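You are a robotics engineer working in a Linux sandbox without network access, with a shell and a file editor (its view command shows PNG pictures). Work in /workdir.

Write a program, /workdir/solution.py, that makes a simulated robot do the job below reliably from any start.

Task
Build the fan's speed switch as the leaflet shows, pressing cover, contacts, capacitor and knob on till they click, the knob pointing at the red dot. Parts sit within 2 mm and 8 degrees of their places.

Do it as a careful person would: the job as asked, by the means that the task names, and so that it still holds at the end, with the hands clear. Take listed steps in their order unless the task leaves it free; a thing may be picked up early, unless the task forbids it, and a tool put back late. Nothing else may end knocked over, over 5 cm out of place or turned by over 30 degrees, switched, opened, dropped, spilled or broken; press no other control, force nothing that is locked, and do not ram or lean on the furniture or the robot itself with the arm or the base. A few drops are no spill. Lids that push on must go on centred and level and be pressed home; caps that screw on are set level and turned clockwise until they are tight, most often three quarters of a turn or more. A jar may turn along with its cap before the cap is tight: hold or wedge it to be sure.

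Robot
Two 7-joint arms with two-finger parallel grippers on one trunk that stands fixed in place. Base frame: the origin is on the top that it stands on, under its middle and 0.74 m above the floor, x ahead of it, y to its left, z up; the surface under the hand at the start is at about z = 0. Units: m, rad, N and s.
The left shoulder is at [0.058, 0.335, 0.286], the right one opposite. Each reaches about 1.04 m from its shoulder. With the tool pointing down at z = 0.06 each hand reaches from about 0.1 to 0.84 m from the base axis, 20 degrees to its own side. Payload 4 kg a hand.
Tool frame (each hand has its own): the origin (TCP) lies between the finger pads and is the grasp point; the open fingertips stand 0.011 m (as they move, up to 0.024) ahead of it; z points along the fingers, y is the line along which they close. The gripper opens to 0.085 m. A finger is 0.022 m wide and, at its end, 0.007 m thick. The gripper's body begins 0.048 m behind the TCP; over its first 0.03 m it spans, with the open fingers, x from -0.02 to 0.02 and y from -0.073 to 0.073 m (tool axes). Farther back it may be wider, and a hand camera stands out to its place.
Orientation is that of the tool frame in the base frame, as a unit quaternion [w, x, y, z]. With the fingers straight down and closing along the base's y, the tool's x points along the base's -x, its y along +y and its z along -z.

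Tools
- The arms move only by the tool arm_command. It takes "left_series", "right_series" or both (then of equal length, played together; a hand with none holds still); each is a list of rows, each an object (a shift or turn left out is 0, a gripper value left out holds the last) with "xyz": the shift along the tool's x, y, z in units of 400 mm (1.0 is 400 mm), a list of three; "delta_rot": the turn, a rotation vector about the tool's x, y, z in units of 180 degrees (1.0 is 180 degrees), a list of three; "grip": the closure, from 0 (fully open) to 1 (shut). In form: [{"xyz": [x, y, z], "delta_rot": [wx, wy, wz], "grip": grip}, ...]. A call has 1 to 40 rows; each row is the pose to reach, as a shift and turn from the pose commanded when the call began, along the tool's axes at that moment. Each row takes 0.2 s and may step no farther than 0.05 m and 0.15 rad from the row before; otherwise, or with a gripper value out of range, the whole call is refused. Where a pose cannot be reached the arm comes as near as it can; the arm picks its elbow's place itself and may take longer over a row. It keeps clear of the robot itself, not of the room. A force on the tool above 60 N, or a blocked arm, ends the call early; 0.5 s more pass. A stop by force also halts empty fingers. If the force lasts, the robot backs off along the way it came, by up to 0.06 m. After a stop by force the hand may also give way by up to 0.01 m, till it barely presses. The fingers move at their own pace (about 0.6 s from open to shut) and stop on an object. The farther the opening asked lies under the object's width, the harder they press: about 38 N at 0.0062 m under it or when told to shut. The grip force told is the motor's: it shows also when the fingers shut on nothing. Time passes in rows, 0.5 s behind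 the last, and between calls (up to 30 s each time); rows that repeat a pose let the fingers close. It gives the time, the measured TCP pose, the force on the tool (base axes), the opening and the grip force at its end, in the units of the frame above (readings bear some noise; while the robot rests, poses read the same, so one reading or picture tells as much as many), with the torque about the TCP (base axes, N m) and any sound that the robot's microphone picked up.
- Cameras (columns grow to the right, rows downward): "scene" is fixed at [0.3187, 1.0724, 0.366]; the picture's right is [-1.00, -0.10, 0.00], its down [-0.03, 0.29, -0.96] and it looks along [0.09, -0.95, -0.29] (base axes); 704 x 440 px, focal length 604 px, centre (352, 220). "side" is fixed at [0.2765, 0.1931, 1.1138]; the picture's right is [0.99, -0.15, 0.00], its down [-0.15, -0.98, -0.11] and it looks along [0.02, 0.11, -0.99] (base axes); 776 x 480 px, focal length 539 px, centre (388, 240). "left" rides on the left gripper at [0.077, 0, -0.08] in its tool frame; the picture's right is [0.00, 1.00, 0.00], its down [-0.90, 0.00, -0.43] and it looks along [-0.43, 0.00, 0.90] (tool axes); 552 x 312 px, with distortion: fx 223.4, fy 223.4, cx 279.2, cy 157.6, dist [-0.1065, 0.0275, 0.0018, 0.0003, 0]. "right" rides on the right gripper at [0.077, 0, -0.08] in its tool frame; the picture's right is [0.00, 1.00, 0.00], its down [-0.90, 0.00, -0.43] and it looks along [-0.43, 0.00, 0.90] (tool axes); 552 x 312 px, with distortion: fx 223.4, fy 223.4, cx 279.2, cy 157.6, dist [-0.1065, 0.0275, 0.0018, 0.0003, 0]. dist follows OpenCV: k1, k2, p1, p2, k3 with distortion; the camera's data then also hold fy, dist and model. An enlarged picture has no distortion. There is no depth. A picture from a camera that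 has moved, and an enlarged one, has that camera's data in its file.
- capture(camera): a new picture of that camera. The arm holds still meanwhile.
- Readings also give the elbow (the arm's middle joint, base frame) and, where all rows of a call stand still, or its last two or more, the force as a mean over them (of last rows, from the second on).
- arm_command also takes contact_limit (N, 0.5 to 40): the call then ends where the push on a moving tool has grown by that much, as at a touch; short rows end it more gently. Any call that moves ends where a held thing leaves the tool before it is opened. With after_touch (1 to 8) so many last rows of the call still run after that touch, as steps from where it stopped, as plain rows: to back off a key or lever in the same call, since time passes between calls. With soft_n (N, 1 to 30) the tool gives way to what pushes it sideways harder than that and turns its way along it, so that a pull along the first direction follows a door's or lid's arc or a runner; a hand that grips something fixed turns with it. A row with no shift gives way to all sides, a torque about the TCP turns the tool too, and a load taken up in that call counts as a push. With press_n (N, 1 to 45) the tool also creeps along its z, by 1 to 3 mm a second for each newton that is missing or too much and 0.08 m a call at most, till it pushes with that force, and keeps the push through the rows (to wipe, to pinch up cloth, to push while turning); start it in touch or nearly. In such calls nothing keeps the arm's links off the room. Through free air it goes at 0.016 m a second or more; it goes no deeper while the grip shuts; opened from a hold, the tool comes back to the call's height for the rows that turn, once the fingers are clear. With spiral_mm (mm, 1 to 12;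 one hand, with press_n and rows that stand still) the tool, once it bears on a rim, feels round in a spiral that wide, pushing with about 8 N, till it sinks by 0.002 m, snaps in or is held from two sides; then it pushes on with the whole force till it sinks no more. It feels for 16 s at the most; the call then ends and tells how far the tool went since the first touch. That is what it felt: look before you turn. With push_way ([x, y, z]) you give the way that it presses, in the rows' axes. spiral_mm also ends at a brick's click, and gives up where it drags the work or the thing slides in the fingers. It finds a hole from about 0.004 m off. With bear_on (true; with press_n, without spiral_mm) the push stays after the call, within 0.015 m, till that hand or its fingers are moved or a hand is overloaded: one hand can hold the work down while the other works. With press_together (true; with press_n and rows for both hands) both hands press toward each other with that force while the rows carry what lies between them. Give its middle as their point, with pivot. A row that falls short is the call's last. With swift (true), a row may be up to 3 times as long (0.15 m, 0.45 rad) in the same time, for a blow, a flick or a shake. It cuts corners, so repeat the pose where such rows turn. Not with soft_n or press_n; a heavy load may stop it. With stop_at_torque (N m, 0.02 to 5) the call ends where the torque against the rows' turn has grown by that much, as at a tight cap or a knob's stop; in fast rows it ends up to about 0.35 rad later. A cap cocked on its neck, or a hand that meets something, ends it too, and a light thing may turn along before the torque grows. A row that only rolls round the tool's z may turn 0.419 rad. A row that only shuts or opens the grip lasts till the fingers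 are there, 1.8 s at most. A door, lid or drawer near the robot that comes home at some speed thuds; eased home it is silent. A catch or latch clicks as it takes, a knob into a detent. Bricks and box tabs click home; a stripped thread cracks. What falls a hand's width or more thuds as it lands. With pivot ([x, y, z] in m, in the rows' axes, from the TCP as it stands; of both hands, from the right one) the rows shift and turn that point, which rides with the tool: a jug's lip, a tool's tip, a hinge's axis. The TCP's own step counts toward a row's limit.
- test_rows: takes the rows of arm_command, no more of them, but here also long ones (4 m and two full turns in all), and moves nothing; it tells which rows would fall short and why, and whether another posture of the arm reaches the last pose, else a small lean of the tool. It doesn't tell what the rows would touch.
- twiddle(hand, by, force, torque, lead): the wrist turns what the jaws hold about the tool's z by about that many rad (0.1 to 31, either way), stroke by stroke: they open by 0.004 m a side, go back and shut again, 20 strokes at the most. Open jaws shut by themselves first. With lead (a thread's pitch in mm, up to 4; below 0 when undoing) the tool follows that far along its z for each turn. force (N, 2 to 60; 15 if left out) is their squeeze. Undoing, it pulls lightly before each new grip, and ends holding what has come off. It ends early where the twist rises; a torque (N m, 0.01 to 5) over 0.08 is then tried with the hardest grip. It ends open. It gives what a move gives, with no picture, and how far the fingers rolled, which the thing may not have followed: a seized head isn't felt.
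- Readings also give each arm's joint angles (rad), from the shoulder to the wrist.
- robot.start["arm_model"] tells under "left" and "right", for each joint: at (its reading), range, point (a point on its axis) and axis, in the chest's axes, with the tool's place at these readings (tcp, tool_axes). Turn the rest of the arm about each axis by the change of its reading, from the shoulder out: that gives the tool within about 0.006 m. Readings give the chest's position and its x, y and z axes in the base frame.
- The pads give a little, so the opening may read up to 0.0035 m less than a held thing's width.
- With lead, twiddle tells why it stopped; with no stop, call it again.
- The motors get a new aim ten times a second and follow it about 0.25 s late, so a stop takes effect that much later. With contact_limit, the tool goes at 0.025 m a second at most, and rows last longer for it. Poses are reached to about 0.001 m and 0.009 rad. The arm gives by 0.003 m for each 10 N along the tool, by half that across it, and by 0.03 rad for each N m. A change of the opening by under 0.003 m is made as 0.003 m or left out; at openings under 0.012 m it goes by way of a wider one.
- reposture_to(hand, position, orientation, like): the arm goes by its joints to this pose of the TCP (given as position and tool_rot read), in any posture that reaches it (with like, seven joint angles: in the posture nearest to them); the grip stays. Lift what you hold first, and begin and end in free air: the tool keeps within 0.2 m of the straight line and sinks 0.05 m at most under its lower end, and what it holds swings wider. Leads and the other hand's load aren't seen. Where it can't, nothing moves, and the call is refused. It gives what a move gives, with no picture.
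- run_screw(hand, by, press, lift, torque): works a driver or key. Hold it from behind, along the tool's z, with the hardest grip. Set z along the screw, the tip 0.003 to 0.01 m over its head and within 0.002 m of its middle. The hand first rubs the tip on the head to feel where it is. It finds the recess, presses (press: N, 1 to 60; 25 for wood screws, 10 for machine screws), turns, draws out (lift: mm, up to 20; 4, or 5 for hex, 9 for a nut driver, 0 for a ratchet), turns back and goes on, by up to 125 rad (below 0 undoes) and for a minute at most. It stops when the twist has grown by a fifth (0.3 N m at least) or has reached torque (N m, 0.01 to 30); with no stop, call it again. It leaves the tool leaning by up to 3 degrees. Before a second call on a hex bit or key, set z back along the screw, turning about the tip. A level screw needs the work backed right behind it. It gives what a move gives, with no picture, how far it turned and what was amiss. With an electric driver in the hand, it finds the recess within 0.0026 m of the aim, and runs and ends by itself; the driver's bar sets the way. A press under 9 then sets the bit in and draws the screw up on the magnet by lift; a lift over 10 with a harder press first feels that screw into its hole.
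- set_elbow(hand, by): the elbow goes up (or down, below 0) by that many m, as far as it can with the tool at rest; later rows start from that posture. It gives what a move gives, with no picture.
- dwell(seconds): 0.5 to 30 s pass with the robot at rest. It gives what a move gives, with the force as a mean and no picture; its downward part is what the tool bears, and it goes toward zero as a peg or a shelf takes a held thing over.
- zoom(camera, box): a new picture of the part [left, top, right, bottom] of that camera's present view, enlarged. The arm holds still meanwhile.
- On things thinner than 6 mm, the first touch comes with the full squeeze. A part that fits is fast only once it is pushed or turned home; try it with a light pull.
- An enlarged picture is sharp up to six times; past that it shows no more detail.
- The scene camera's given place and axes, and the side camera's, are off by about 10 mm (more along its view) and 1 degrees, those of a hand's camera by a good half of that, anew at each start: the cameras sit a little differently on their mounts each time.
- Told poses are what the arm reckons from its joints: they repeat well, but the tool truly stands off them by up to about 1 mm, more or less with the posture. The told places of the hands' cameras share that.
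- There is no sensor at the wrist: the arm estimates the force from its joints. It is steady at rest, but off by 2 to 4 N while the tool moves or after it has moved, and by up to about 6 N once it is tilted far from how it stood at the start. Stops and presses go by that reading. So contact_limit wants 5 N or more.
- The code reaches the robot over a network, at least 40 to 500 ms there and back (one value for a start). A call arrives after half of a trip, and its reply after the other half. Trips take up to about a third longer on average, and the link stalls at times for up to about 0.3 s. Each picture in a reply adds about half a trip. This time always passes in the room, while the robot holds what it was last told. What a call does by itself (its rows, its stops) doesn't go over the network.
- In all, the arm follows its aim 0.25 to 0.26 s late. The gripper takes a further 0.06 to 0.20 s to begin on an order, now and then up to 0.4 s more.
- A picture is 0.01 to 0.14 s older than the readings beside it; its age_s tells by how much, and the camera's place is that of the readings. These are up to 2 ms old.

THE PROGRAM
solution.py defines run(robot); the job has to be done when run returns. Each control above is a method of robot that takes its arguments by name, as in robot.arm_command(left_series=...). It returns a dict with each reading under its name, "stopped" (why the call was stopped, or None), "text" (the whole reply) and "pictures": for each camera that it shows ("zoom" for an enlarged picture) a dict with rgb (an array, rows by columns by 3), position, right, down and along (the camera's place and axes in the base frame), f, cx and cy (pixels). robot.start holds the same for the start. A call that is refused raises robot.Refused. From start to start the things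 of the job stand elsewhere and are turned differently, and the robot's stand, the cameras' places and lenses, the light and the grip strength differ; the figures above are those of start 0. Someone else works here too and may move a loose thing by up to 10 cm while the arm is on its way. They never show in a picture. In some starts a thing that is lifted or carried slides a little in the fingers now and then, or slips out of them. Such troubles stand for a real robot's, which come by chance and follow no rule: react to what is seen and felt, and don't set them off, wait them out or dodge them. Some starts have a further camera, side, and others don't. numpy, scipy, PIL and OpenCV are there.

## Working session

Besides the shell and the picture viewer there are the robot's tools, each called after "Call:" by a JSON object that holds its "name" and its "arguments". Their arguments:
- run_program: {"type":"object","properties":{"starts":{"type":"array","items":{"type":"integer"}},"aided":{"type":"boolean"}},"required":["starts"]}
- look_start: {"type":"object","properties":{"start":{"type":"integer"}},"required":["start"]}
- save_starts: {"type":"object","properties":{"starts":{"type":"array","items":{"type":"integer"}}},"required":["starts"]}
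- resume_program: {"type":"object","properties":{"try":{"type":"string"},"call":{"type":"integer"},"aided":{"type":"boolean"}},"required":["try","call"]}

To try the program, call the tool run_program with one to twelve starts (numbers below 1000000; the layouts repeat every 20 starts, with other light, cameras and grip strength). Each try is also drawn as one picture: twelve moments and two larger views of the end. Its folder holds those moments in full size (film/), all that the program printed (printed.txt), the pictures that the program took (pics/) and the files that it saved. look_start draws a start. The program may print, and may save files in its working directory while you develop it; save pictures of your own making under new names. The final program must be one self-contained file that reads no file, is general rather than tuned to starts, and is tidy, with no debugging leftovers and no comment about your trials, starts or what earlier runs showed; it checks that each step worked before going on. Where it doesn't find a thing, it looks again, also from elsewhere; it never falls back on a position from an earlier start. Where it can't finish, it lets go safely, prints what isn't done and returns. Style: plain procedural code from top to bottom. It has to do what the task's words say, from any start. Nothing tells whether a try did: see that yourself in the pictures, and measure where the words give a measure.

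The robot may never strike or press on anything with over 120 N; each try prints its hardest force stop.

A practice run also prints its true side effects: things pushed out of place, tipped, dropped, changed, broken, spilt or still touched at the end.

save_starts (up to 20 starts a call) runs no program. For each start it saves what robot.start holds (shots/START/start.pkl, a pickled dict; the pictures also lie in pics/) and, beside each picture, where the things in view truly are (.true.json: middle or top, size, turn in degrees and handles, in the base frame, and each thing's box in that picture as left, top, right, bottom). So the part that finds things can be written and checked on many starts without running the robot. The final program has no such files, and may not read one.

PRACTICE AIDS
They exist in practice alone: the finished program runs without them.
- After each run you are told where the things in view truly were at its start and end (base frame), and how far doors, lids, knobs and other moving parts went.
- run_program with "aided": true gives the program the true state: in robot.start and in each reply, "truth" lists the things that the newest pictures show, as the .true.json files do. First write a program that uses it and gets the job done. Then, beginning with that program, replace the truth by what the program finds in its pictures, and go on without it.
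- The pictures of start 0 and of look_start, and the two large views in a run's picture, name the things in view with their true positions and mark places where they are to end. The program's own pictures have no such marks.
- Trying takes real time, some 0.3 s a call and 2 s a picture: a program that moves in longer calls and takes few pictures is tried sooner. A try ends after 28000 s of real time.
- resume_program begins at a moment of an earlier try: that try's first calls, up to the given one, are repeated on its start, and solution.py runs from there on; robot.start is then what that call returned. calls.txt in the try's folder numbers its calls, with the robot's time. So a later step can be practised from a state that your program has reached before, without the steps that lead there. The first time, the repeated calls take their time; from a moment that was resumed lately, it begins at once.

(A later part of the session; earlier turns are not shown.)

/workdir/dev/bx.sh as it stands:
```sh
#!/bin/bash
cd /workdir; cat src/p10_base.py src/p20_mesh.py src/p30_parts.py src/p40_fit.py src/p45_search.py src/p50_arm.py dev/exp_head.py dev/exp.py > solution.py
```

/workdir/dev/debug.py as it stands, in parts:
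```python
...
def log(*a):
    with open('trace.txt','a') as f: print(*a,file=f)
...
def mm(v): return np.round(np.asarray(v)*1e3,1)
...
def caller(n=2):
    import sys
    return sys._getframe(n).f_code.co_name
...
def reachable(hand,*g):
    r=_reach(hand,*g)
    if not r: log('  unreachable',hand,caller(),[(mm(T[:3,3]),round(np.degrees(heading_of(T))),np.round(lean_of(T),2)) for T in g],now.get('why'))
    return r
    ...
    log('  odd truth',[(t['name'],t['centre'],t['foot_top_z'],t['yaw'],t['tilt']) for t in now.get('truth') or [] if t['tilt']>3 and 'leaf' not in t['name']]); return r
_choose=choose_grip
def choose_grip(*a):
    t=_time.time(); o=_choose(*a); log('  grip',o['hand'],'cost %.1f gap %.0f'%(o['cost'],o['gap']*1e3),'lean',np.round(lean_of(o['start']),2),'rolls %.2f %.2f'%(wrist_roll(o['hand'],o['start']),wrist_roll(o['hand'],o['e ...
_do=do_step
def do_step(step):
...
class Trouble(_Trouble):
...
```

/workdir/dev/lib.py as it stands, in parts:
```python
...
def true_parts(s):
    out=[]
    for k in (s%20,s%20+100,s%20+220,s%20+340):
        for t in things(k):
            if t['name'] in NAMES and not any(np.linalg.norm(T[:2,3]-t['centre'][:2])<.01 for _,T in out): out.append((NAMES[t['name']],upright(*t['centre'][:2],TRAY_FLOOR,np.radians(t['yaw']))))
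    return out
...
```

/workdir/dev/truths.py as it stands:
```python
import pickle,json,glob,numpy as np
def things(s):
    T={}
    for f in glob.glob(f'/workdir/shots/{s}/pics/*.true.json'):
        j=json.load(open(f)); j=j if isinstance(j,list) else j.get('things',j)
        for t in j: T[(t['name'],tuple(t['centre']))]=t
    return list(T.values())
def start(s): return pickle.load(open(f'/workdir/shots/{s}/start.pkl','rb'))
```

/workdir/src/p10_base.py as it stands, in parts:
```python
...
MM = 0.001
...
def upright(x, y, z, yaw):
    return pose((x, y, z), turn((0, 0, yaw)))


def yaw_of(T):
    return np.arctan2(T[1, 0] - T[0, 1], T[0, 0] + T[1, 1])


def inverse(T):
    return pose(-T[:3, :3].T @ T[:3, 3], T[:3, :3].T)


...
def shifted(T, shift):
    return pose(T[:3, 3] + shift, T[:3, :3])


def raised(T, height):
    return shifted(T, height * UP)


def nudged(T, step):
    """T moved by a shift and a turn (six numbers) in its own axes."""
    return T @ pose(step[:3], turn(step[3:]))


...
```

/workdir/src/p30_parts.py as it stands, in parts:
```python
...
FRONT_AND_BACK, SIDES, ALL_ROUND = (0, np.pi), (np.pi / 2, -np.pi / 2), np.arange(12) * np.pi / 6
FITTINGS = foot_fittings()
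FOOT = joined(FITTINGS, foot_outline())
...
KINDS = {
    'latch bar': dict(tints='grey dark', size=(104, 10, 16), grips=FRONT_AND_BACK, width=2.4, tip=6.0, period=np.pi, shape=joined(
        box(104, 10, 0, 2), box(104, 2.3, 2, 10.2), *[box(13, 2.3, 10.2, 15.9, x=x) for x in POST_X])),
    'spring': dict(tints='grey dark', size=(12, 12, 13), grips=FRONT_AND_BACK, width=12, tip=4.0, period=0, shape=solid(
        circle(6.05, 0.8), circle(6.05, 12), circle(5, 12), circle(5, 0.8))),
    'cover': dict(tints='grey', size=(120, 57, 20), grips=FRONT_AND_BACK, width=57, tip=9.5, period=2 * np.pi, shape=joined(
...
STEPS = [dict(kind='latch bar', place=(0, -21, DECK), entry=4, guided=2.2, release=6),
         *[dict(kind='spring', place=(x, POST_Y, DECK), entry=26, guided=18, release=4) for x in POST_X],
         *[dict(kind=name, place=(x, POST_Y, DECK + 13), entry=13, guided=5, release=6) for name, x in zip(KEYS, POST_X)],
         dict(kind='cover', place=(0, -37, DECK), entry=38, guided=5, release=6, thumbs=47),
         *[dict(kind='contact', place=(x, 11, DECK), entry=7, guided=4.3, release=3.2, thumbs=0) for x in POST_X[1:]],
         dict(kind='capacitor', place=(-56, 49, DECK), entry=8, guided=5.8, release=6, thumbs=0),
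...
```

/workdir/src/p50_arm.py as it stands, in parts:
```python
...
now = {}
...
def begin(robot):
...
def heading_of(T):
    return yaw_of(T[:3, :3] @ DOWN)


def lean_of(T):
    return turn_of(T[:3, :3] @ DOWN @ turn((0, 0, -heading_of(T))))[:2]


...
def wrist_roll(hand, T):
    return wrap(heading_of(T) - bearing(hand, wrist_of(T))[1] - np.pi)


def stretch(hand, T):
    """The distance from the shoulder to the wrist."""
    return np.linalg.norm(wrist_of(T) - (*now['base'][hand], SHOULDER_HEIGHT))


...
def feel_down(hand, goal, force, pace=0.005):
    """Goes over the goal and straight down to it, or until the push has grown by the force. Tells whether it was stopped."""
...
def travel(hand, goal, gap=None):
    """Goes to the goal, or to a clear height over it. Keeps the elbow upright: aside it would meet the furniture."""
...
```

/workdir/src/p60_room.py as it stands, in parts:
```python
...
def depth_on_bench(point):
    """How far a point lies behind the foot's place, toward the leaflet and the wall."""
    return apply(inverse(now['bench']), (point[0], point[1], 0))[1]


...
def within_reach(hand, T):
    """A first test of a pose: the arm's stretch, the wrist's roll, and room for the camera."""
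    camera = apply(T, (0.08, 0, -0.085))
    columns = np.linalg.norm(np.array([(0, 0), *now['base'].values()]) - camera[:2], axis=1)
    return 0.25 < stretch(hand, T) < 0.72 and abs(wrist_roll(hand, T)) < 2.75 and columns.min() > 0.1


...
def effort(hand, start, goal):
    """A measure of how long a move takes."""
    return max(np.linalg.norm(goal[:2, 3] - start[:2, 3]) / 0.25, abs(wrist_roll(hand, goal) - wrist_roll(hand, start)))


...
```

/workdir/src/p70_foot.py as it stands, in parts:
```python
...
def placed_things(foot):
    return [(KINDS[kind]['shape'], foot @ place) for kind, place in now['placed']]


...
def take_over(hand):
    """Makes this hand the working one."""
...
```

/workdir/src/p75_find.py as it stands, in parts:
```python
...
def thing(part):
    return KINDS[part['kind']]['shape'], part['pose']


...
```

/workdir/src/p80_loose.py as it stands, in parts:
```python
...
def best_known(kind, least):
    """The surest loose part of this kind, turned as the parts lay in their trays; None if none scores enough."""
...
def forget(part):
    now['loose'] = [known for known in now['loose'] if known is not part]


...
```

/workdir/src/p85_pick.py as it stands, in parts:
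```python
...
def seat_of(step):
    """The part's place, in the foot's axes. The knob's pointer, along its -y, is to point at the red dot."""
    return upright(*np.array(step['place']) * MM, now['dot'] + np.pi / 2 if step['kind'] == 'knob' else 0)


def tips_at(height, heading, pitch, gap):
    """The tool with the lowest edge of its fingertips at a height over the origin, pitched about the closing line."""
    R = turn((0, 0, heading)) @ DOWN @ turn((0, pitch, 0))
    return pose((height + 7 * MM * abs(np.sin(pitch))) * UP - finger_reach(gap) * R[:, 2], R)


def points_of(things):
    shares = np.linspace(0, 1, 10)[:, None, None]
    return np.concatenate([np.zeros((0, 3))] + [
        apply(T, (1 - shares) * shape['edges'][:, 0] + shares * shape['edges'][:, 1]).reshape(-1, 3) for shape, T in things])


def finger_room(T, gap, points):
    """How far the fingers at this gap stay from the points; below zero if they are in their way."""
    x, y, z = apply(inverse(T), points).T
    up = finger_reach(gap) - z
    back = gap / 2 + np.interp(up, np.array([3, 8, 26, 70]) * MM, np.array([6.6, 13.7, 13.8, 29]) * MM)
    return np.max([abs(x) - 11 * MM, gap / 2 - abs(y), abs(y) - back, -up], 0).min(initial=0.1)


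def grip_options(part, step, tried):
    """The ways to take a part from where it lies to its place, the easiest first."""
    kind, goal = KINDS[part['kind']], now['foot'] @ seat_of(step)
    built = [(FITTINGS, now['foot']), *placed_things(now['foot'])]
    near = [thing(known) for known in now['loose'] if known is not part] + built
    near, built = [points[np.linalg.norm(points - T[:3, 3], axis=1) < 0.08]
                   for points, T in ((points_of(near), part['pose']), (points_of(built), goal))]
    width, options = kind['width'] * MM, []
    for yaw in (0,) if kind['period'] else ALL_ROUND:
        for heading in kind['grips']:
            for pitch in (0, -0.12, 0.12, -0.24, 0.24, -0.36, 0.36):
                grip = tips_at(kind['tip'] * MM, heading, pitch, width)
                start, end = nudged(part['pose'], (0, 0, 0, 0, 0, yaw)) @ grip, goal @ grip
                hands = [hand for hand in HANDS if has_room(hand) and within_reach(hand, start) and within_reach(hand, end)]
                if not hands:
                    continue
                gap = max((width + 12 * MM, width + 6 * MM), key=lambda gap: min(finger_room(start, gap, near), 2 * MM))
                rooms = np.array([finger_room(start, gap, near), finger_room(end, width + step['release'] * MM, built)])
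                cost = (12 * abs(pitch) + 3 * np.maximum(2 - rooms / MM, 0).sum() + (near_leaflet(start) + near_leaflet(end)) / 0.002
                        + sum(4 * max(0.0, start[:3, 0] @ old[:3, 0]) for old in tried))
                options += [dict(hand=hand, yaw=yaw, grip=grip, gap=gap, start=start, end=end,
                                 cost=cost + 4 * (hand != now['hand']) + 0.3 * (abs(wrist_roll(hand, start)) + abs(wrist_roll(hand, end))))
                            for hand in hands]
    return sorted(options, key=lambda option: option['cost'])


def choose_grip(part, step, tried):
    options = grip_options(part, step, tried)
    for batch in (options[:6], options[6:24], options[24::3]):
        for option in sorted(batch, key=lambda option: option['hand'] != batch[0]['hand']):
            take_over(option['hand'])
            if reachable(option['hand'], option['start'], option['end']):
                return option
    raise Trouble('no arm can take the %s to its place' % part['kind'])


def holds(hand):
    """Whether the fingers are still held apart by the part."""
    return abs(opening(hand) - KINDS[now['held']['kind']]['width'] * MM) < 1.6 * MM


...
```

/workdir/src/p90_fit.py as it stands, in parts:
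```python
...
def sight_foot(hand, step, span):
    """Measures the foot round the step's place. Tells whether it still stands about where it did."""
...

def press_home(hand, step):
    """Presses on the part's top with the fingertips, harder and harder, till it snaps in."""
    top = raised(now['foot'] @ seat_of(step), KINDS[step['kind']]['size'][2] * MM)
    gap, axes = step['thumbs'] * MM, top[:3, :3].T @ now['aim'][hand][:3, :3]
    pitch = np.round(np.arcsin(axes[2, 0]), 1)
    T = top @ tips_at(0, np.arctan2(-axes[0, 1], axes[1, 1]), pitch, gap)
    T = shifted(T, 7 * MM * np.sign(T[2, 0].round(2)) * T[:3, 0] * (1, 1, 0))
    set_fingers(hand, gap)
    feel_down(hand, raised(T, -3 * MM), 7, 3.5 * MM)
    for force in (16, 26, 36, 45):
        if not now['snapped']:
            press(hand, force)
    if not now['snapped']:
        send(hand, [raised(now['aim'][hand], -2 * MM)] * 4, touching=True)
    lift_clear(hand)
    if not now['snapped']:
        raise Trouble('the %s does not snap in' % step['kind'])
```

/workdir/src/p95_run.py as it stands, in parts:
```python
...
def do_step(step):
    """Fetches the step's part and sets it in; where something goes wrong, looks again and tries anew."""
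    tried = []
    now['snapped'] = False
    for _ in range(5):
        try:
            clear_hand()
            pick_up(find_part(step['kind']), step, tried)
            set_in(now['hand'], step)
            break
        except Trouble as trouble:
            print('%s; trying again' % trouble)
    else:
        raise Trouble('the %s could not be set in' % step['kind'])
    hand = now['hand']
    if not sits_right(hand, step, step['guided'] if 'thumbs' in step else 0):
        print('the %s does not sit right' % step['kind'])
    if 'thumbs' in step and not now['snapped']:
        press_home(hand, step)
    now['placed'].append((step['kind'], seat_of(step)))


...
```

View /workdir/dev/m.png

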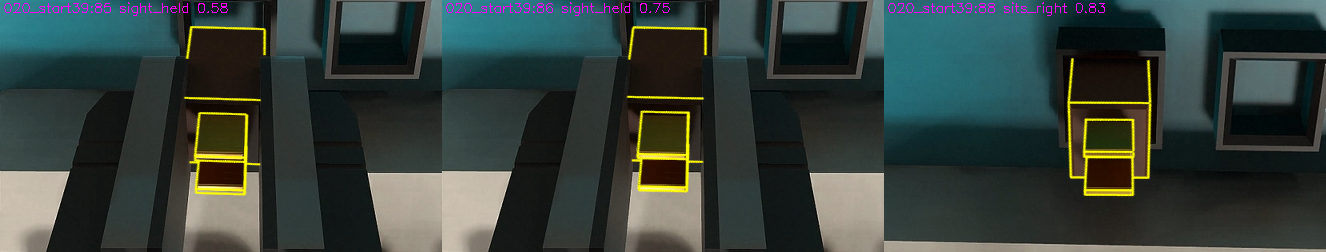

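```bash
cd /workdir; cat > dev/sub.py <<'E'
def sub(f,a,b):
    f='/workdir/src/'+f if not f.startswith('/') else f
    s=open(f).read(); assert s.count(a)==1,(f,a,s.count(a)); open(f,'w').write(s.replace(a,b))
def between(f,a,b,new):
    f='/workdir/src/'+f if not f.startswith('/') else f
    s=open(f).read(); i=s.index(a); j=s.index(b,i) if b else len(s); open(f,'w').write(s[:i]+new+s[j:])
E
python - <<'E'
import sys; sys.path.insert(0,'dev')
from sub import *
between('p85_pick.py','def grip_options','def holds','''def ways_to(poses, cost, **details):
    """For each arm that may reach these poses, an option with the details and its cost."""
    cost += sum(map(near_leaflet, poses)) / (2 * MM)
    return [dict(details, hand=hand, poses=poses,
                 cost=cost + 4 * (hand != now['hand']) + 0.3 * sum(abs(wrist_roll(hand, T)) for T in poses))
            for hand in HANDS if has_room(hand) and all(within_reach(hand, T) for T in poses)]


def choose(options, purpose):
    """The cheapest option that an arm can carry out. That arm takes over."""
    options = sorted(options, key=lambda option: option['cost'])
    for batch in (options[:6], options[6:24], options[24::3]):
        for option in sorted(batch, key=lambda option: option['hand'] != batch[0]['hand']):
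            take_over(option['hand'])
            if reachable(option['hand'], *option['poses']):
                return option
    raise Trouble('no arm can reach to %s' % purpose)


def grip_options(part, step, tried):
    """The ways to take a part from where it lies to its place."""
    kind, goal = KINDS[part['kind']], now['foot'] @ seat_of(step)
    built = [(FITTINGS, now['foot']), *placed_things(now['foot'])]
    near = [thing(known) for known in now['loose'] if known is not part] + built
    near, built = [points[np.linalg.norm(points - T[:3, 3], axis=1) < 0.08]
                   for points, T in ((points_of(near), part['pose']), (points_of(built), goal))]
    width, options = kind['width'] * MM, []
    for yaw in (0,) if kind['period'] else ALL_ROUND:
        for heading in kind['grips']:
            for pitch in PITCHES:
                grip = tips_at(kind['tip'] * MM, heading, pitch, width)
                start, end = nudged(part['pose'], (0, 0, 0, 0, 0, yaw)) @ grip, goal @ grip
                gap = max((width + 12 * MM, width + 6 * MM), key=lambda gap: min(finger_room(start, gap, near), 2 * MM))
                rooms = np.array([finger_room(start, gap, near), finger_room(end, width + step['release'] * MM, built)])
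                cost = (12 * abs(pitch) + 3 * np.maximum(2 - rooms / MM, 0).sum()
                        + sum(4 * max(0.0, start[:3, 0] @ old[:3, 0]) for old in tried))
                options += ways_to([start, end], cost, yaw=yaw, grip=grip, gap=gap)
    return options


''')
sub('p85_pick.py',"choose_grip(part, step, tried)","choose(grip_options(part, step, tried), 'take the %s to its place' % part['kind'])")
sub('p85_pick.py',"option['start']","option['poses'][0]")
sub('p30_parts.py',"FITTINGS = foot","PITCHES = np.arange(-5, 6) * 0.11\nFITTINGS = foot")
sub('p60_room.py',"0.25 < stretch(hand, T) < 0.72 ","0.249 < stretch(hand, T) < 0.725 ")
sub('p60_room.py',"columns.min() > 0.1","columns.min() > 0.09")
between('p90_fit.py','def press_home',"    for force in",'''def press_home(step):
    """Presses on the part's top with the fingertips, harder and harder, till it snaps in."""
    top, gap = raised(now['foot'] @ seat_of(step), KINDS[step['kind']]['size'][2] * MM), step['thumbs'] * MM
    options = []
    for heading in FRONT_AND_BACK if gap else FRONT_AND_BACK + SIDES:
        for pitch in PITCHES if heading in FRONT_AND_BACK else (0,):
            T = top @ tips_at(0, heading, pitch, gap)
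            T = shifted(T, 7 * MM * np.sign(T[2, 0].round(2)) * T[:3, 0] * (1, 1, 0))
            options += ways_to([T], 60 * abs(pitch) + effort(now['hand'], now['aim'][now['hand']], T))
    option = choose(options, 'press the %s home' % step['kind'])
    hand, T = option['hand'], option['poses'][0]
    travel(hand, T, gap)
    sight_foot(hand, step, 4 * MM)
    T = raised(now['foot'] @ seat_of(step), KINDS[step['kind']]['size'][2] * MM) @ inverse(top) @ T
    feel_down(hand, raised(T, -3 * MM), 7, 3.5 * MM)
''')
sub('p95_run.py','press_home(hand, step)','press_home(step)')
between('/workdir/dev/debug.py','_choose=choose_grip','_do=do_step','''_choose=choose
def choose(*a):
    t=_time.time(); o=_choose(*a); log('  choose',caller(),o['hand'],'cost %.1f gap %.0f'%(o['cost'],o.get('gap',0)*1e3),'lean',np.round(lean_of(o['poses'][0]),2),'rolls',np.round([wrist_roll(o['hand'],T) for T in o['poses']],2),'%.1fs'%(_time.time()-t)); return o
''')
sub('/workdir/dev/debug.py',"[(mm(T[:3,3]),round(np.degrees(heading_of(T))),np.round(lean_of(T),2)) for T in g],now.get('why')","[(np.round(T[:3,3]*1e3).astype(int).tolist(),round(np.degrees(heading_of(T))),np.round(lean_of(T),2).tolist()) for T in g],now.get('why','')[28:125]")
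E
dev/b.sh; cat dev/lib.py | head -40; ls shots | tr '\n' ' '; python - <<'E'
import json,glob
print(open(glob.glob('/workdir/shots/1/pics/*scene.true.json')[0]).read()[:700])
E
```

```text
import glob,pickle,sys,time
sys.path.insert(0,'/workdir/dev')
for _f in sorted(glob.glob('/workdir/src/p*.py')): exec(compile(open(_f).read(),_f,'exec'))
from truths import things,start
np.set_printoptions(precision=3,suppress=True,linewidth=200)
def draw(view,shape,T,others=(),k=1,img=None,col=(0,255,255),count=600):
    if img is None: img=cv2.resize(view['rgb'][...,::-1],None,fx=k,fy=k,interpolation=cv2.INTER_CUBIC)
    pts=edge_points(view,shape,T,others,count)
    for u in project(view,apply(T,pts['at']))[0]:
        cv2.circle(img,tuple(np.round(((u+.5)*k-.5)*16).astype(int)),9,col,-1,cv2.LINE_AA,4)
    return img
def tile(ims,cols,name='/workdir/dev/m.png'):
    h=max(i.shape[0] for i in ims); w=max(i.shape[1] for i in ims)
    ims=[np.pad(i,((0,h-i.shape[0]),(0,w-i.shape[1]),(0,0))) for i in ims]
    while len(ims)%cols: ims.append(np.zeros_like(ims[0]))
    cv2.imwrite(name,np.vstack([np.hstack(ims[i:i+cols]) for i in range(0,len(ims),cols)]))
def label(im,t):
    im=np.ascontiguousarray(im); cv2.putText(im,str(t),(3,12),0,0.45,(255,0,255),1); return im
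def retone(v):
    v['tones']=cv2.GaussianBlur(v['rgb'].astype(np.float32),(0,0),0.7); return v
def load(run):
    L=pickle.load(open(sorted(glob.glob(f'/workdir/runs/{run}/log.pkl') or glob.glob(f'/workdir/runs/{run}*/log.pkl'))[0],'rb'))
    sh=lambda n:FITTINGS if n=='FITTINGS' else FOOT if n=='FOOT' else KINDS[n]['shape']
    for l in L:
        v=l['view']; v['rgb']=cv2.imdecode(v['jpg'],1); retone(v); v['fingers']=(finger_shape(v['opening'],.4),v['tool'])
        l['name']=l['shape']; l['shape']=sh(l['shape']) if l['shape'] else None; l['others']=[v['fingers']]+[(sh(n),P) for n,P in l['others']]
    return L
NAMES={'blue switch key':'blue key','red switch key':'red key','white switch key':'white key','yellow switch key':'yellow key','capacitor':'capacitor','contact block':'contact','key spring':'spring','latch bar':'latch bar','switch cover':'cover','timer knob':'knob'}
def true_parts(s):
    out=[]
    for k in (s%20,s%20+100,s%20+220,s%20+340):
        for t in things(k):
            if t['name'] in NAMES and not any(np.linalg.norm(T[:2,3]-t['centre'][:2])<.01 for _,T in out): out.append((NAMES[t['name']],upright(*t['centre'][:2],TRAY_FLOOR,np.radians(t['yaw']))))
    return out
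def mosaics(pat='01[46]_*'):
    import os
    for d in sorted(glob.glob('/workdir/runs/'+pat)):
        run=os.path.basename(d)
        for i,l in enumerate(load(run)):
            if l['tag']=='mosaic': yield run,i,l
0 1 10 100 101 102 103 104 105 106 107 108 109 11 110 111 112 113 114 115 116 117 118 119 12 13 14 15 16 17 18 19 2 221 222 224 226 229 233 234 237 238 239 3 341 342 344 346 349 353 354 357 358 359 4 5 6 7 8 9 {"time_s": 0.0, "things": [{"name": "weighted fan foot", "centre": [0.232, -0.088, 0.025], "size": [0.197, 0.164, 0.05], "yaw": -101.0, "tilt": 0, "foot_top_z": [0.0, 0.05], "box": [226, 253, 357, 326]}, {"name": "key spring", "centre": [0.155, 0.219, 0.011], "size": [0.013, 0.012, 0.013], "yaw": -88.0, "tilt": 0, "foot_top_z": [0.004, 0.017], "box": [351, 412, 363, 430]}, {"name": "red switch key", "centre": [0.219, 0.133, 0.017], "size": [0.02, 0.029, 0.025], "yaw": -88.0, "tilt": 0, "foot_top_z": [0.004, 0.029], "box": [285, 356, 310, 382]}, {"name": "key spring", "centre": [0.156, 0.175, 0.011], "size": [0.013, 0.012, 0.013], "yaw": -88.0, "tilt": 0, "foot_top_z": [0.004, 0.017], "box": 
```

```bash
cd /workdir; cat > dev/t_reach.py <<'E'
exec(open('/workdir/dev/lib.py').read())
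class R: pass
for s in range(20):
    r=R(); r.start=start(s); begin(r)
    f=[t for k in (s,s+100) for t in things(k) if 'foot' in t['name']][0]
    now['foot']=upright(*f['centre'][:2],0,np.radians(f['yaw'])); now['dot']=-np.pi/2
    P=true_parts(s); now['loose']=[dict(kind=k,pose=T,score=1) for k,T in P]
    bar=[T for k,T in P if k=='latch bar']
    now['bench']=upright(*f['centre'][:2],0,yaw_of(bar[0]) if bar else np.radians(f['yaw']))
    now['hand']=min(HANDS,key=lambda h:depth_on_bench(now['base'][h])); out=[]
    for step in STEPS:
        part=best_known(step['kind'],0)
        if part is None: out.append('?'); continue
        o=sorted(grip_options(part,step,[]),key=lambda o:o['cost'])
        if not o: out.append('NONE')
        else: out.append('%s%d/%.0f'%(o[0]['hand'][0],round(np.linalg.norm(lean_of(o[0]['poses'][0]))/.11),o[0]['cost'])); now['hand']=o[0]['hand']
        forget(part); now['placed'].append((step['kind'],seat_of(step)))
    print(s,f['centre'][:2],f['yaw'],' '.join(out))
E
time python dev/t_reach.py
```

```text
0 [0.346, 0.22] -131.0 l0/32 l0/3 l0/3 l0/3 l0/3 l0/3 l0/1 l0/3 l0/3 l0/1 l0/0 l0/3 l0/3 l0/1 l0/0
1 [0.232, -0.088] -101.0 r0/1 r0/3 r0/3 r0/3 r0/3 r0/0 r0/0 r0/0 r0/0 r1/2 l0/5 l0/3 l0/3 l0/0 l0/0
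2 [0.382, 0.209] -143.0 l0/1 l0/3 l0/3 l0/3 l0/3 l0/0 l0/0 l0/1 l0/1 l0/1 l0/0 l0/3 l0/3 l0/1 l0/0
3 [0.357, 0.211] -137.0 l0/3 l0/3 l0/3 l0/3 l0/3 l0/0 l0/0 l0/1 l0/1 l0/12 l0/0 l0/3 l0/3 l0/1 l0/0
4 [0.214, -0.085] -84.0 r0/1 r0/3 r0/3 r0/3 r1/4 r0/0 r0/0 r0/0 r0/0 r0/1 l0/5 l0/3 l0/3 l0/0 l0/0
5 [0.393, 0.215] -133.0 l0/1 l0/3 l0/3 l0/3 l0/3 l0/1 l0/1 l0/1 l0/1 l0/1 l0/0 l0/3 l0/3 l0/1 l0/0
6 [0.401, 0.2] -140.0 l0/1 l0/3 l0/3 l0/3 l0/3 l0/1 l0/0 l0/1 l0/1 l0/1 l1/2 l0/3 l0/3 l0/1 l0/0
7 [0.398, 0.205] -130.0 l0/1 l0/3 l0/3 l0/3 l0/3 l0/1 l0/1 l0/1 l0/1 l0/1 l1/1 l0/3 l0/3 l0/1 l0/0
8 [0.379, 0.209] -148.0 l0/1 l0/3 l0/3 l0/3 l0/3 l0/0 l0/0 l0/0 l0/0 l0/1 l0/0 l0/3 l0/3 l0/1 l0/0
9 [0.374, 0.223] -126.0 l0/1 l0/3 l0/3 l0/3 l0/3 l0/1 l0/1 l0/1 l0/1 l0/1 l0/0 l0/3 l0/3 l0/1 l0/0
10 [0.364, 0.243] -133.0 l0/1 l0/3 l0/3 l0/3 l0/3 l0/0 l0/0 l0/1 l0/1 l0/2 l0/0 l0/3 l0/3 l0/1 l0/0
11 [0.368, 0.207] -141.0 l0/1 l0/3 l0/3 l0/3 l0/3 l0/0 l0/0 l0/1 l0/1 l0/1 l0/0 l0/3 l0/3 l0/1 l0/0
12 [0.371, 0.202] -134.0 l0/2 l0/3 l0/3 l0/3 l0/3 l0/1 l0/1 l0/1 l0/1 l0/1 l0/0 l0/3 l0/3 l0/1 l0/0
13 [0.36, 0.236] -142.0 l0/13 l0/3 l0/3 l0/3 l0/3 l0/0 l0/0 l0/1 l0/1 l0/1 l0/0 l0/3 l0/3 l0/1 l0/0
14 [0.187, 0.129] -89.0 l1/13 l3/7 r0/7 r0/3 r2/5 r0/0 r2/3 r0/0 r1/1 r0/3 r0/1 r1/4 r3/7 r0/0 r1/1
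15 [0.358, 0.215] -136.0 l0/1 l0/3 l0/3 l0/3 l0/3 l0/0 l0/0 l0/1 l0/1 l0/14 l0/0 l0/3 l0/3 l0/1 l0/0
16 [0.385, 0.19] -130.0 l0/1 l0/3 l0/3 l0/3 l0/3 l0/1 l0/1 l0/1 l0/1 l0/1 l1/1 l0/3 l0/3 l0/1 l0/0
17 [0.232, -0.101] -87.0 r0/1 r0/3 r0/3 r0/3 r1/4 r0/0 r0/0 r0/0 r1/2 r1/2 l0/5 l0/3 l0/3 l0/0 l0/0
18 [0.368, -0.184] -56.0 r0/1 r0/3 r0/3 r0/3 r0/3 r0/1 r0/1 r0/1 r0/1 r0/1 r0/0 r0/3 r0/3 r0/1 r0/0
19 [0.188, 0.124] -99.0 r1/13 r2/5 r1/4 r0/3 r0/3 r0/0 r2/3 r0/0 r1/1 r0/4 r0/1 r1/4 r3/7 r0/0 r1/1
real	0m14.202s
user	0m14.226s
sys	0m0.108s
```

Call:
{"name": "run_program", "arguments": {"starts": [61,54,58,40,43], "aided": true}}

```text
start 61: the program ran to its end; ended at 407 s after 287 calls; force stops 0; side effects: none; picture: runs/021_start61/film.png
truly, at the start (base frame, m): weighted fan foot middle [0.232, -0.088, 0.025], turned -101.0 degrees; key spring middle [0.155, 0.219, 0.011], turned -88.0 degrees; red switch key middle [0.219, 0.133, 0.017], turned -88.0 degrees; key spring middle [0.156, 0.175, 0.011], turned -88.0 degrees; white switch key middle [0.217, 0.221, 0.017], turned -88.0 degrees; key spring middle [0.157, 0.131, 0.011], turned -88.0 degrees; yellow switch key middle [0.221, 0.089, 0.017], turned -88.0 degrees; key spring middle [0.159, 0.087, 0.011], turned -88.0 degrees; blue switch key middle [0.218, 0.177, 0.017], turned -88.0 degrees; latch bar middle [0.291, 0.158, 0.012], turned -88.0 degrees; contact block middle [0.168, -0.269, 0.016], turned -90.0 degrees; contact block middle [0.168, -0.325, 0.016], turned -90.0 degrees; contact block middle [0.168, -0.381, 0.016], turned -90.0 degrees; switch cover middle [0.3, -0.325, 0.014], turned -90.0 degrees; capacitor middle [0.224, -0.281, 0.019], turned -90.0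 degrees; timer knob middle [0.224, -0.369, 0.013], turned -90.0 degrees
truly, at the end (base frame, m): weighted fan foot middle [0.232, -0.088, 0.025], turned -101.0 degrees; key spring middle [0.196, -0.041, 0.031], turned -127.0 degrees; red switch key middle [0.196, -0.042, 0.05], turned -101.0 degrees; key spring middle [0.192, -0.067, 0.031], turned -127.0 degrees; white switch key middle [0.191, -0.068, 0.05], turned -101.0 degrees; key spring middle [0.187, -0.092, 0.031], turned -130.0 degrees; yellow switch key middle [0.186, -0.093, 0.05], turned -101.0 degrees; key spring middle [0.182, -0.118, 0.031], turned -129.0 degrees; blue switch key middle [0.182, -0.119, 0.05], turned -101.0 degrees; latch bar middle [0.213, -0.085, 0.032], turned -101.0 degrees; contact block middle [0.168, -0.269, 0.016], turned -90.0 degrees; contact block middle [0.242, -0.103, 0.037], turned -100.0 degrees; contact block middle [0.246, -0.078, 0.036], turned -102.0 degrees; switch cover middle [0.197, -0.082, 0.034], turned -101.0 degrees; capacitor middle [0.224, -0.281, 0.019], turned -90.0 degrees; timer knob middle [0.224, -0.369, 0.013], turned -90.0 degrees
not done: the contact does not snap in

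start 54: the program ran to its end; ended at 401 s after 272 calls; force stops 0; side effects: none; picture: runs/021_start54/film.png
truly, at the start (base frame, m): weighted fan foot middle [0.187, 0.129, 0.025], turned -89.0 degrees; key spring middle [0.192, 0.43, 0.011], turned -92.0 degrees; red switch key middle [0.251, 0.34, 0.017], turned -92.0 degrees; key spring middle [0.19, 0.386, 0.011], turned -92.0 degrees; white switch key middle [0.253, 0.428, 0.017], turned -92.0 degrees; key spring middle [0.189, 0.342, 0.011], turned -92.0 degrees; yellow switch key middle [0.25, 0.296, 0.017], turned -92.0 degrees; key spring middle [0.188, 0.298, 0.011], turned -92.0 degrees; blue switch key middle [0.252, 0.384, 0.017], turned -92.0 degrees; latch bar middle [0.324, 0.36, 0.012], turned -92.0 degrees; contact block middle [0.161, -0.069, 0.016], turned -94.0 degrees; contact block middle [0.157, -0.125, 0.016], turned -94.0 degrees; contact block middle [0.153, -0.181, 0.016], turned -94.0 degrees; switch cover middle [0.289, -0.134, 0.014], turned -94.0 degrees; capacitor middle [0.216, -0.085, 0.019], turned -94.0 degrees; timer knob middle [0.21, -0.173, 0.013], turned -94.0 degrees
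truly, at the end (base frame, m): weighted fan foot middle [0.187, 0.129, 0.025], turned -89.0 degrees; key spring middle [0.143, 0.141, 0.031], turned -92.0 degrees; red switch key middle [0.143, 0.167, 0.05], turned -89.0 degrees; key spring middle [0.144, 0.115, 0.031], turned -4.0 degrees; white switch key middle [0.143, 0.141, 0.05], turned -89.0 degrees; key spring middle [0.144, 0.088, 0.031], turned -30.0 degrees; yellow switch key middle [0.144, 0.115, 0.05], turned -89.0 degrees; key spring middle [0.142, 0.167, 0.031], turned -87.0 degrees; blue switch key middle [0.144, 0.089, 0.05], turned -89.0 degrees; latch bar middle [0.168, 0.128, 0.032], turned -89.0 degrees; contact block middle [0.199, 0.142, 0.037], turned -89.0 degrees; contact block middle [0.157, -0.125, 0.016], turned -94.0 degrees; contact block middle [0.153, -0.181, 0.016], turned -94.0 degrees; switch cover middle [0.151, 0.128, 0.034], turned -89.0 degrees; capacitor middle [0.216, -0.085, 0.019], turned -94.0 degrees; timer knob middle [0.21, -0.173, 0.013], turned -94.0 degrees
the latch bar is not where it was; trying again
not done: the contact does not snap in

start 58: the program ran to its end; ended at 513 s after 349 calls; force stops 0; side effects: none; picture: runs/021_start58/film.png
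truly, at the start (base frame, m): weighted fan foot middle [0.368, -0.184, 0.025], turned -56.0 degrees; key spring middle [0.127, 0.005, 0.011], turned -44.0 degrees; red switch key middle [0.234, -0.011, 0.017], turned -44.0 degrees; key spring middle [0.159, -0.025, 0.011], turned -44.0 degrees; white switch key middle [0.17, 0.05, 0.017], turned -44.0 degrees; key spring middle [0.191, -0.056, 0.011], turned -44.0 degrees; yellow switch key middle [0.266, -0.041, 0.017], turned -44.0 degrees; key spring middle [0.223, -0.086, 0.011], turned -44.0 degrees; blue switch key middle [0.202, 0.019, 0.017], turned -44.0 degrees; latch bar middle [0.267, 0.056, 0.012], turned -44.0 degrees; contact block middle [0.447, -0.357, 0.016], turned -46.0 degrees; contact block middle [0.486, -0.397, 0.016], turned -46.0 degrees; contact block middle [0.525, -0.437, 0.016], turned -46.0 degrees; switch cover middle [0.581, -0.305, 0.014], turned -46.0 degrees; capacitor middle [0.496, -0.326, 0.019], turned -46.0 degrees; timer knob middle [0.557, -0.389, 0.013], turned -46.0 degrees
truly, at the end (base frame, m): weighted fan foot middle [0.368, -0.184, 0.025], turned -56.0 degrees; key spring middle [0.309, -0.177, 0.031], turned 165.0 degrees; red switch key middle [0.31, -0.177, 0.05], turned -56.0 degrees; key spring middle [0.325, -0.198, 0.031], turned -163.0 degrees; white switch key middle [0.324, -0.198, 0.05], turned -56.0 degrees; yellow switch key middle [0.339, -0.22, 0.05], turned -55.0 degrees; key spring middle [0.339, -0.219, 0.031], turned -163.0 degrees; blue switch key middle [0.354, -0.241, 0.05], turned -56.0 degrees; latch bar middle [0.352, -0.195, 0.032], turned -56.0 degrees; contact block middle [0.385, -0.188, 0.036], turned -56.0 degrees; contact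 block middle [0.4, -0.209, 0.036], turned -55.0 degrees; contact block middle [0.37, -0.167, 0.036], turned -56.0 degrees; switch cover middle [0.338, -0.204, 0.034], turned -56.0 degrees; capacitor middle [0.379, -0.109, 0.042], turned -56.0 degrees; timer knob middle [0.557, -0.389, 0.013], turned -46.0 degrees; key tray middle [0.225, 0.011, 0.006], turned -44.0 degrees
the capacitor does not go in; trying again
not done: the capacitor does not snap in

start 40: the program ran to its end; ended at 560 s after 336 calls; force stops 0; side effects: none; picture: runs/021_start40/film.png
truly, at the start (base frame, m): weighted fan foot middle [0.346, 0.22, 0.025], turned -131.0 degrees; key spring middle [0.536, 0.464, 0.011], turned -118.0 degrees; red switch key middle [0.549, 0.357, 0.017], turned -118.0 degrees; key spring middle [0.515, 0.426, 0.011], turned -118.0 degrees; white switch key middle [0.59, 0.435, 0.017], turned -118.0 degrees; key spring middle [0.494, 0.387, 0.011], turned -118.0 degrees; yellow switch key middle [0.528, 0.319, 0.017], turned -118.0 degrees; key spring middle [0.473, 0.348, 0.011], turned -118.0 degrees; blue switch key middle [0.57, 0.396, 0.017], turned -118.0 degrees; latch bar middle [0.622, 0.343, 0.012], turned -118.0 degrees; contact block middle [0.211, 0.115, 0.016], turned -135.0 degrees; contact block middle [0.172, 0.076, 0.016], turned -135.0 degrees; contact block middle [0.132, 0.036, 0.016], turned -135.0 degrees; switch cover middle [0.265, -0.018, 0.014], turned -135.0 degrees; capacitor middle [0.243, 0.067, 0.019], turned -135.0 degrees; timer knob middle [0.18, 0.005, 0.013], turned -135.0 degrees
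truly, at the end (base frame, m): weighted fan foot middle [0.346, 0.221, 0.025], turned -131.0 degrees; key spring middle [0.287, 0.22, 0.031], turned -101.0 degrees; red switch key middle [0.338, 0.279, 0.05], turned -131.0 degrees; key spring middle [0.304, 0.239, 0.031], turned -72.0 degrees; white switch key middle [0.321, 0.259, 0.05], turned -131.0 degrees; key spring middle [0.321, 0.259, 0.031], turned -67.0 degrees; yellow switch key middle [0.304, 0.24, 0.05], turned -131.0 degrees; key spring middle [0.338, 0.278, 0.031], turned -69.0 degrees; blue switch key middle [0.287, 0.22, 0.05], turned -131.0 degrees; latch bar middle [0.331, 0.234, 0.032], turned -131.0 degrees; contact block middle [0.363, 0.223, 0.036], turned -131.0 degrees; contact block middle [0.346, 0.203, 0.036], turned -132.0 degrees; contact block middle [0.329, 0.184, 0.036], turned -131.0 degrees; switch cover middle [0.319, 0.244, 0.034], turned -131.0 degrees; capacitor middle [0.42, 0.23, 0.038], turned -131.0 degrees; timer knob middle [0.347, 0.143, 0.034], turned -130.0 degrees
the capacitor is not where it was; trying again
done

start 43: the program ran to its end; ended at 501 s after 341 calls; force stops 0; side effects: none; picture: runs/021_start43/film.png
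truly, at the start (base frame, m): weighted fan foot middle [0.357, 0.211, 0.025], turned -137.0 degrees; key spring middle [0.586, 0.448, 0.011], turned -138.0 degrees; red switch key middle [0.562, 0.343, 0.017], turned -138.0 degrees; key spring middle [0.553, 0.418, 0.011], turned -138.0 degrees; white switch key middle [0.627, 0.402, 0.017], turned -138.0 degrees; key spring middle [0.52, 0.389, 0.011], turned -138.0 degrees; yellow switch key middle [0.529, 0.313, 0.017], turned -138.0 degrees; key spring middle [0.488, 0.359, 0.011], turned -138.0 degrees; blue switch key middle [0.595, 0.372, 0.017], turned -138.0 degrees; latch bar middle [0.627, 0.304, 0.012], turned -138.0 degrees; contact block middle [0.225, 0.1, 0.016], turned -136.0 degrees; contact block middle [0.185, 0.061, 0.016], turned -136.0 degrees; contact block middle [0.145, 0.022, 0.016], turned -136.0 degrees; switch cover middle [0.278, -0.033, 0.014], turned -136.0 degrees; capacitor middle [0.256, 0.052, 0.019], turned -136.0 degrees; timer knob middle [0.193, -0.01, 0.013], turned -136.0 degrees
truly, at the end (base frame, m): weighted fan foot middle [0.357, 0.211, 0.025], turned -137.0 degrees; key spring middle [0.317, 0.233, 0.031], turned -91.0 degrees; red switch key middle [0.355, 0.269, 0.05], turned -137.0 degrees; key spring middle [0.336, 0.252, 0.031], turned -98.0 degrees; white switch key middle [0.336, 0.251, 0.05], turned -137.0 degrees; key spring middle [0.298, 0.216, 0.031], turned -92.0 degrees; yellow switch key middle [0.317, 0.234, 0.05], turned -137.0 degrees; key spring middle [0.355, 0.27, 0.031], turned -99.0 degrees; blue switch key middle [0.298, 0.216, 0.05], turned -136.0 degrees; latch bar middle [0.343, 0.225, 0.032], turned -137.0 degrees; contact block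 middle [0.375, 0.211, 0.036], turned -136.0 degrees; contact block middle [0.337, 0.175, 0.036], turned -136.0 degrees; contact block middle [0.356, 0.193, 0.036], turned -136.0 degrees; switch cover middle [0.332, 0.237, 0.034], turned -136.0 degrees; capacitor middle [0.432, 0.213, 0.039], turned -137.0 degrees; timer knob middle [0.351, 0.133, 0.034], turned -136.0 degrees
the spring is not where it was; trying again
done
```

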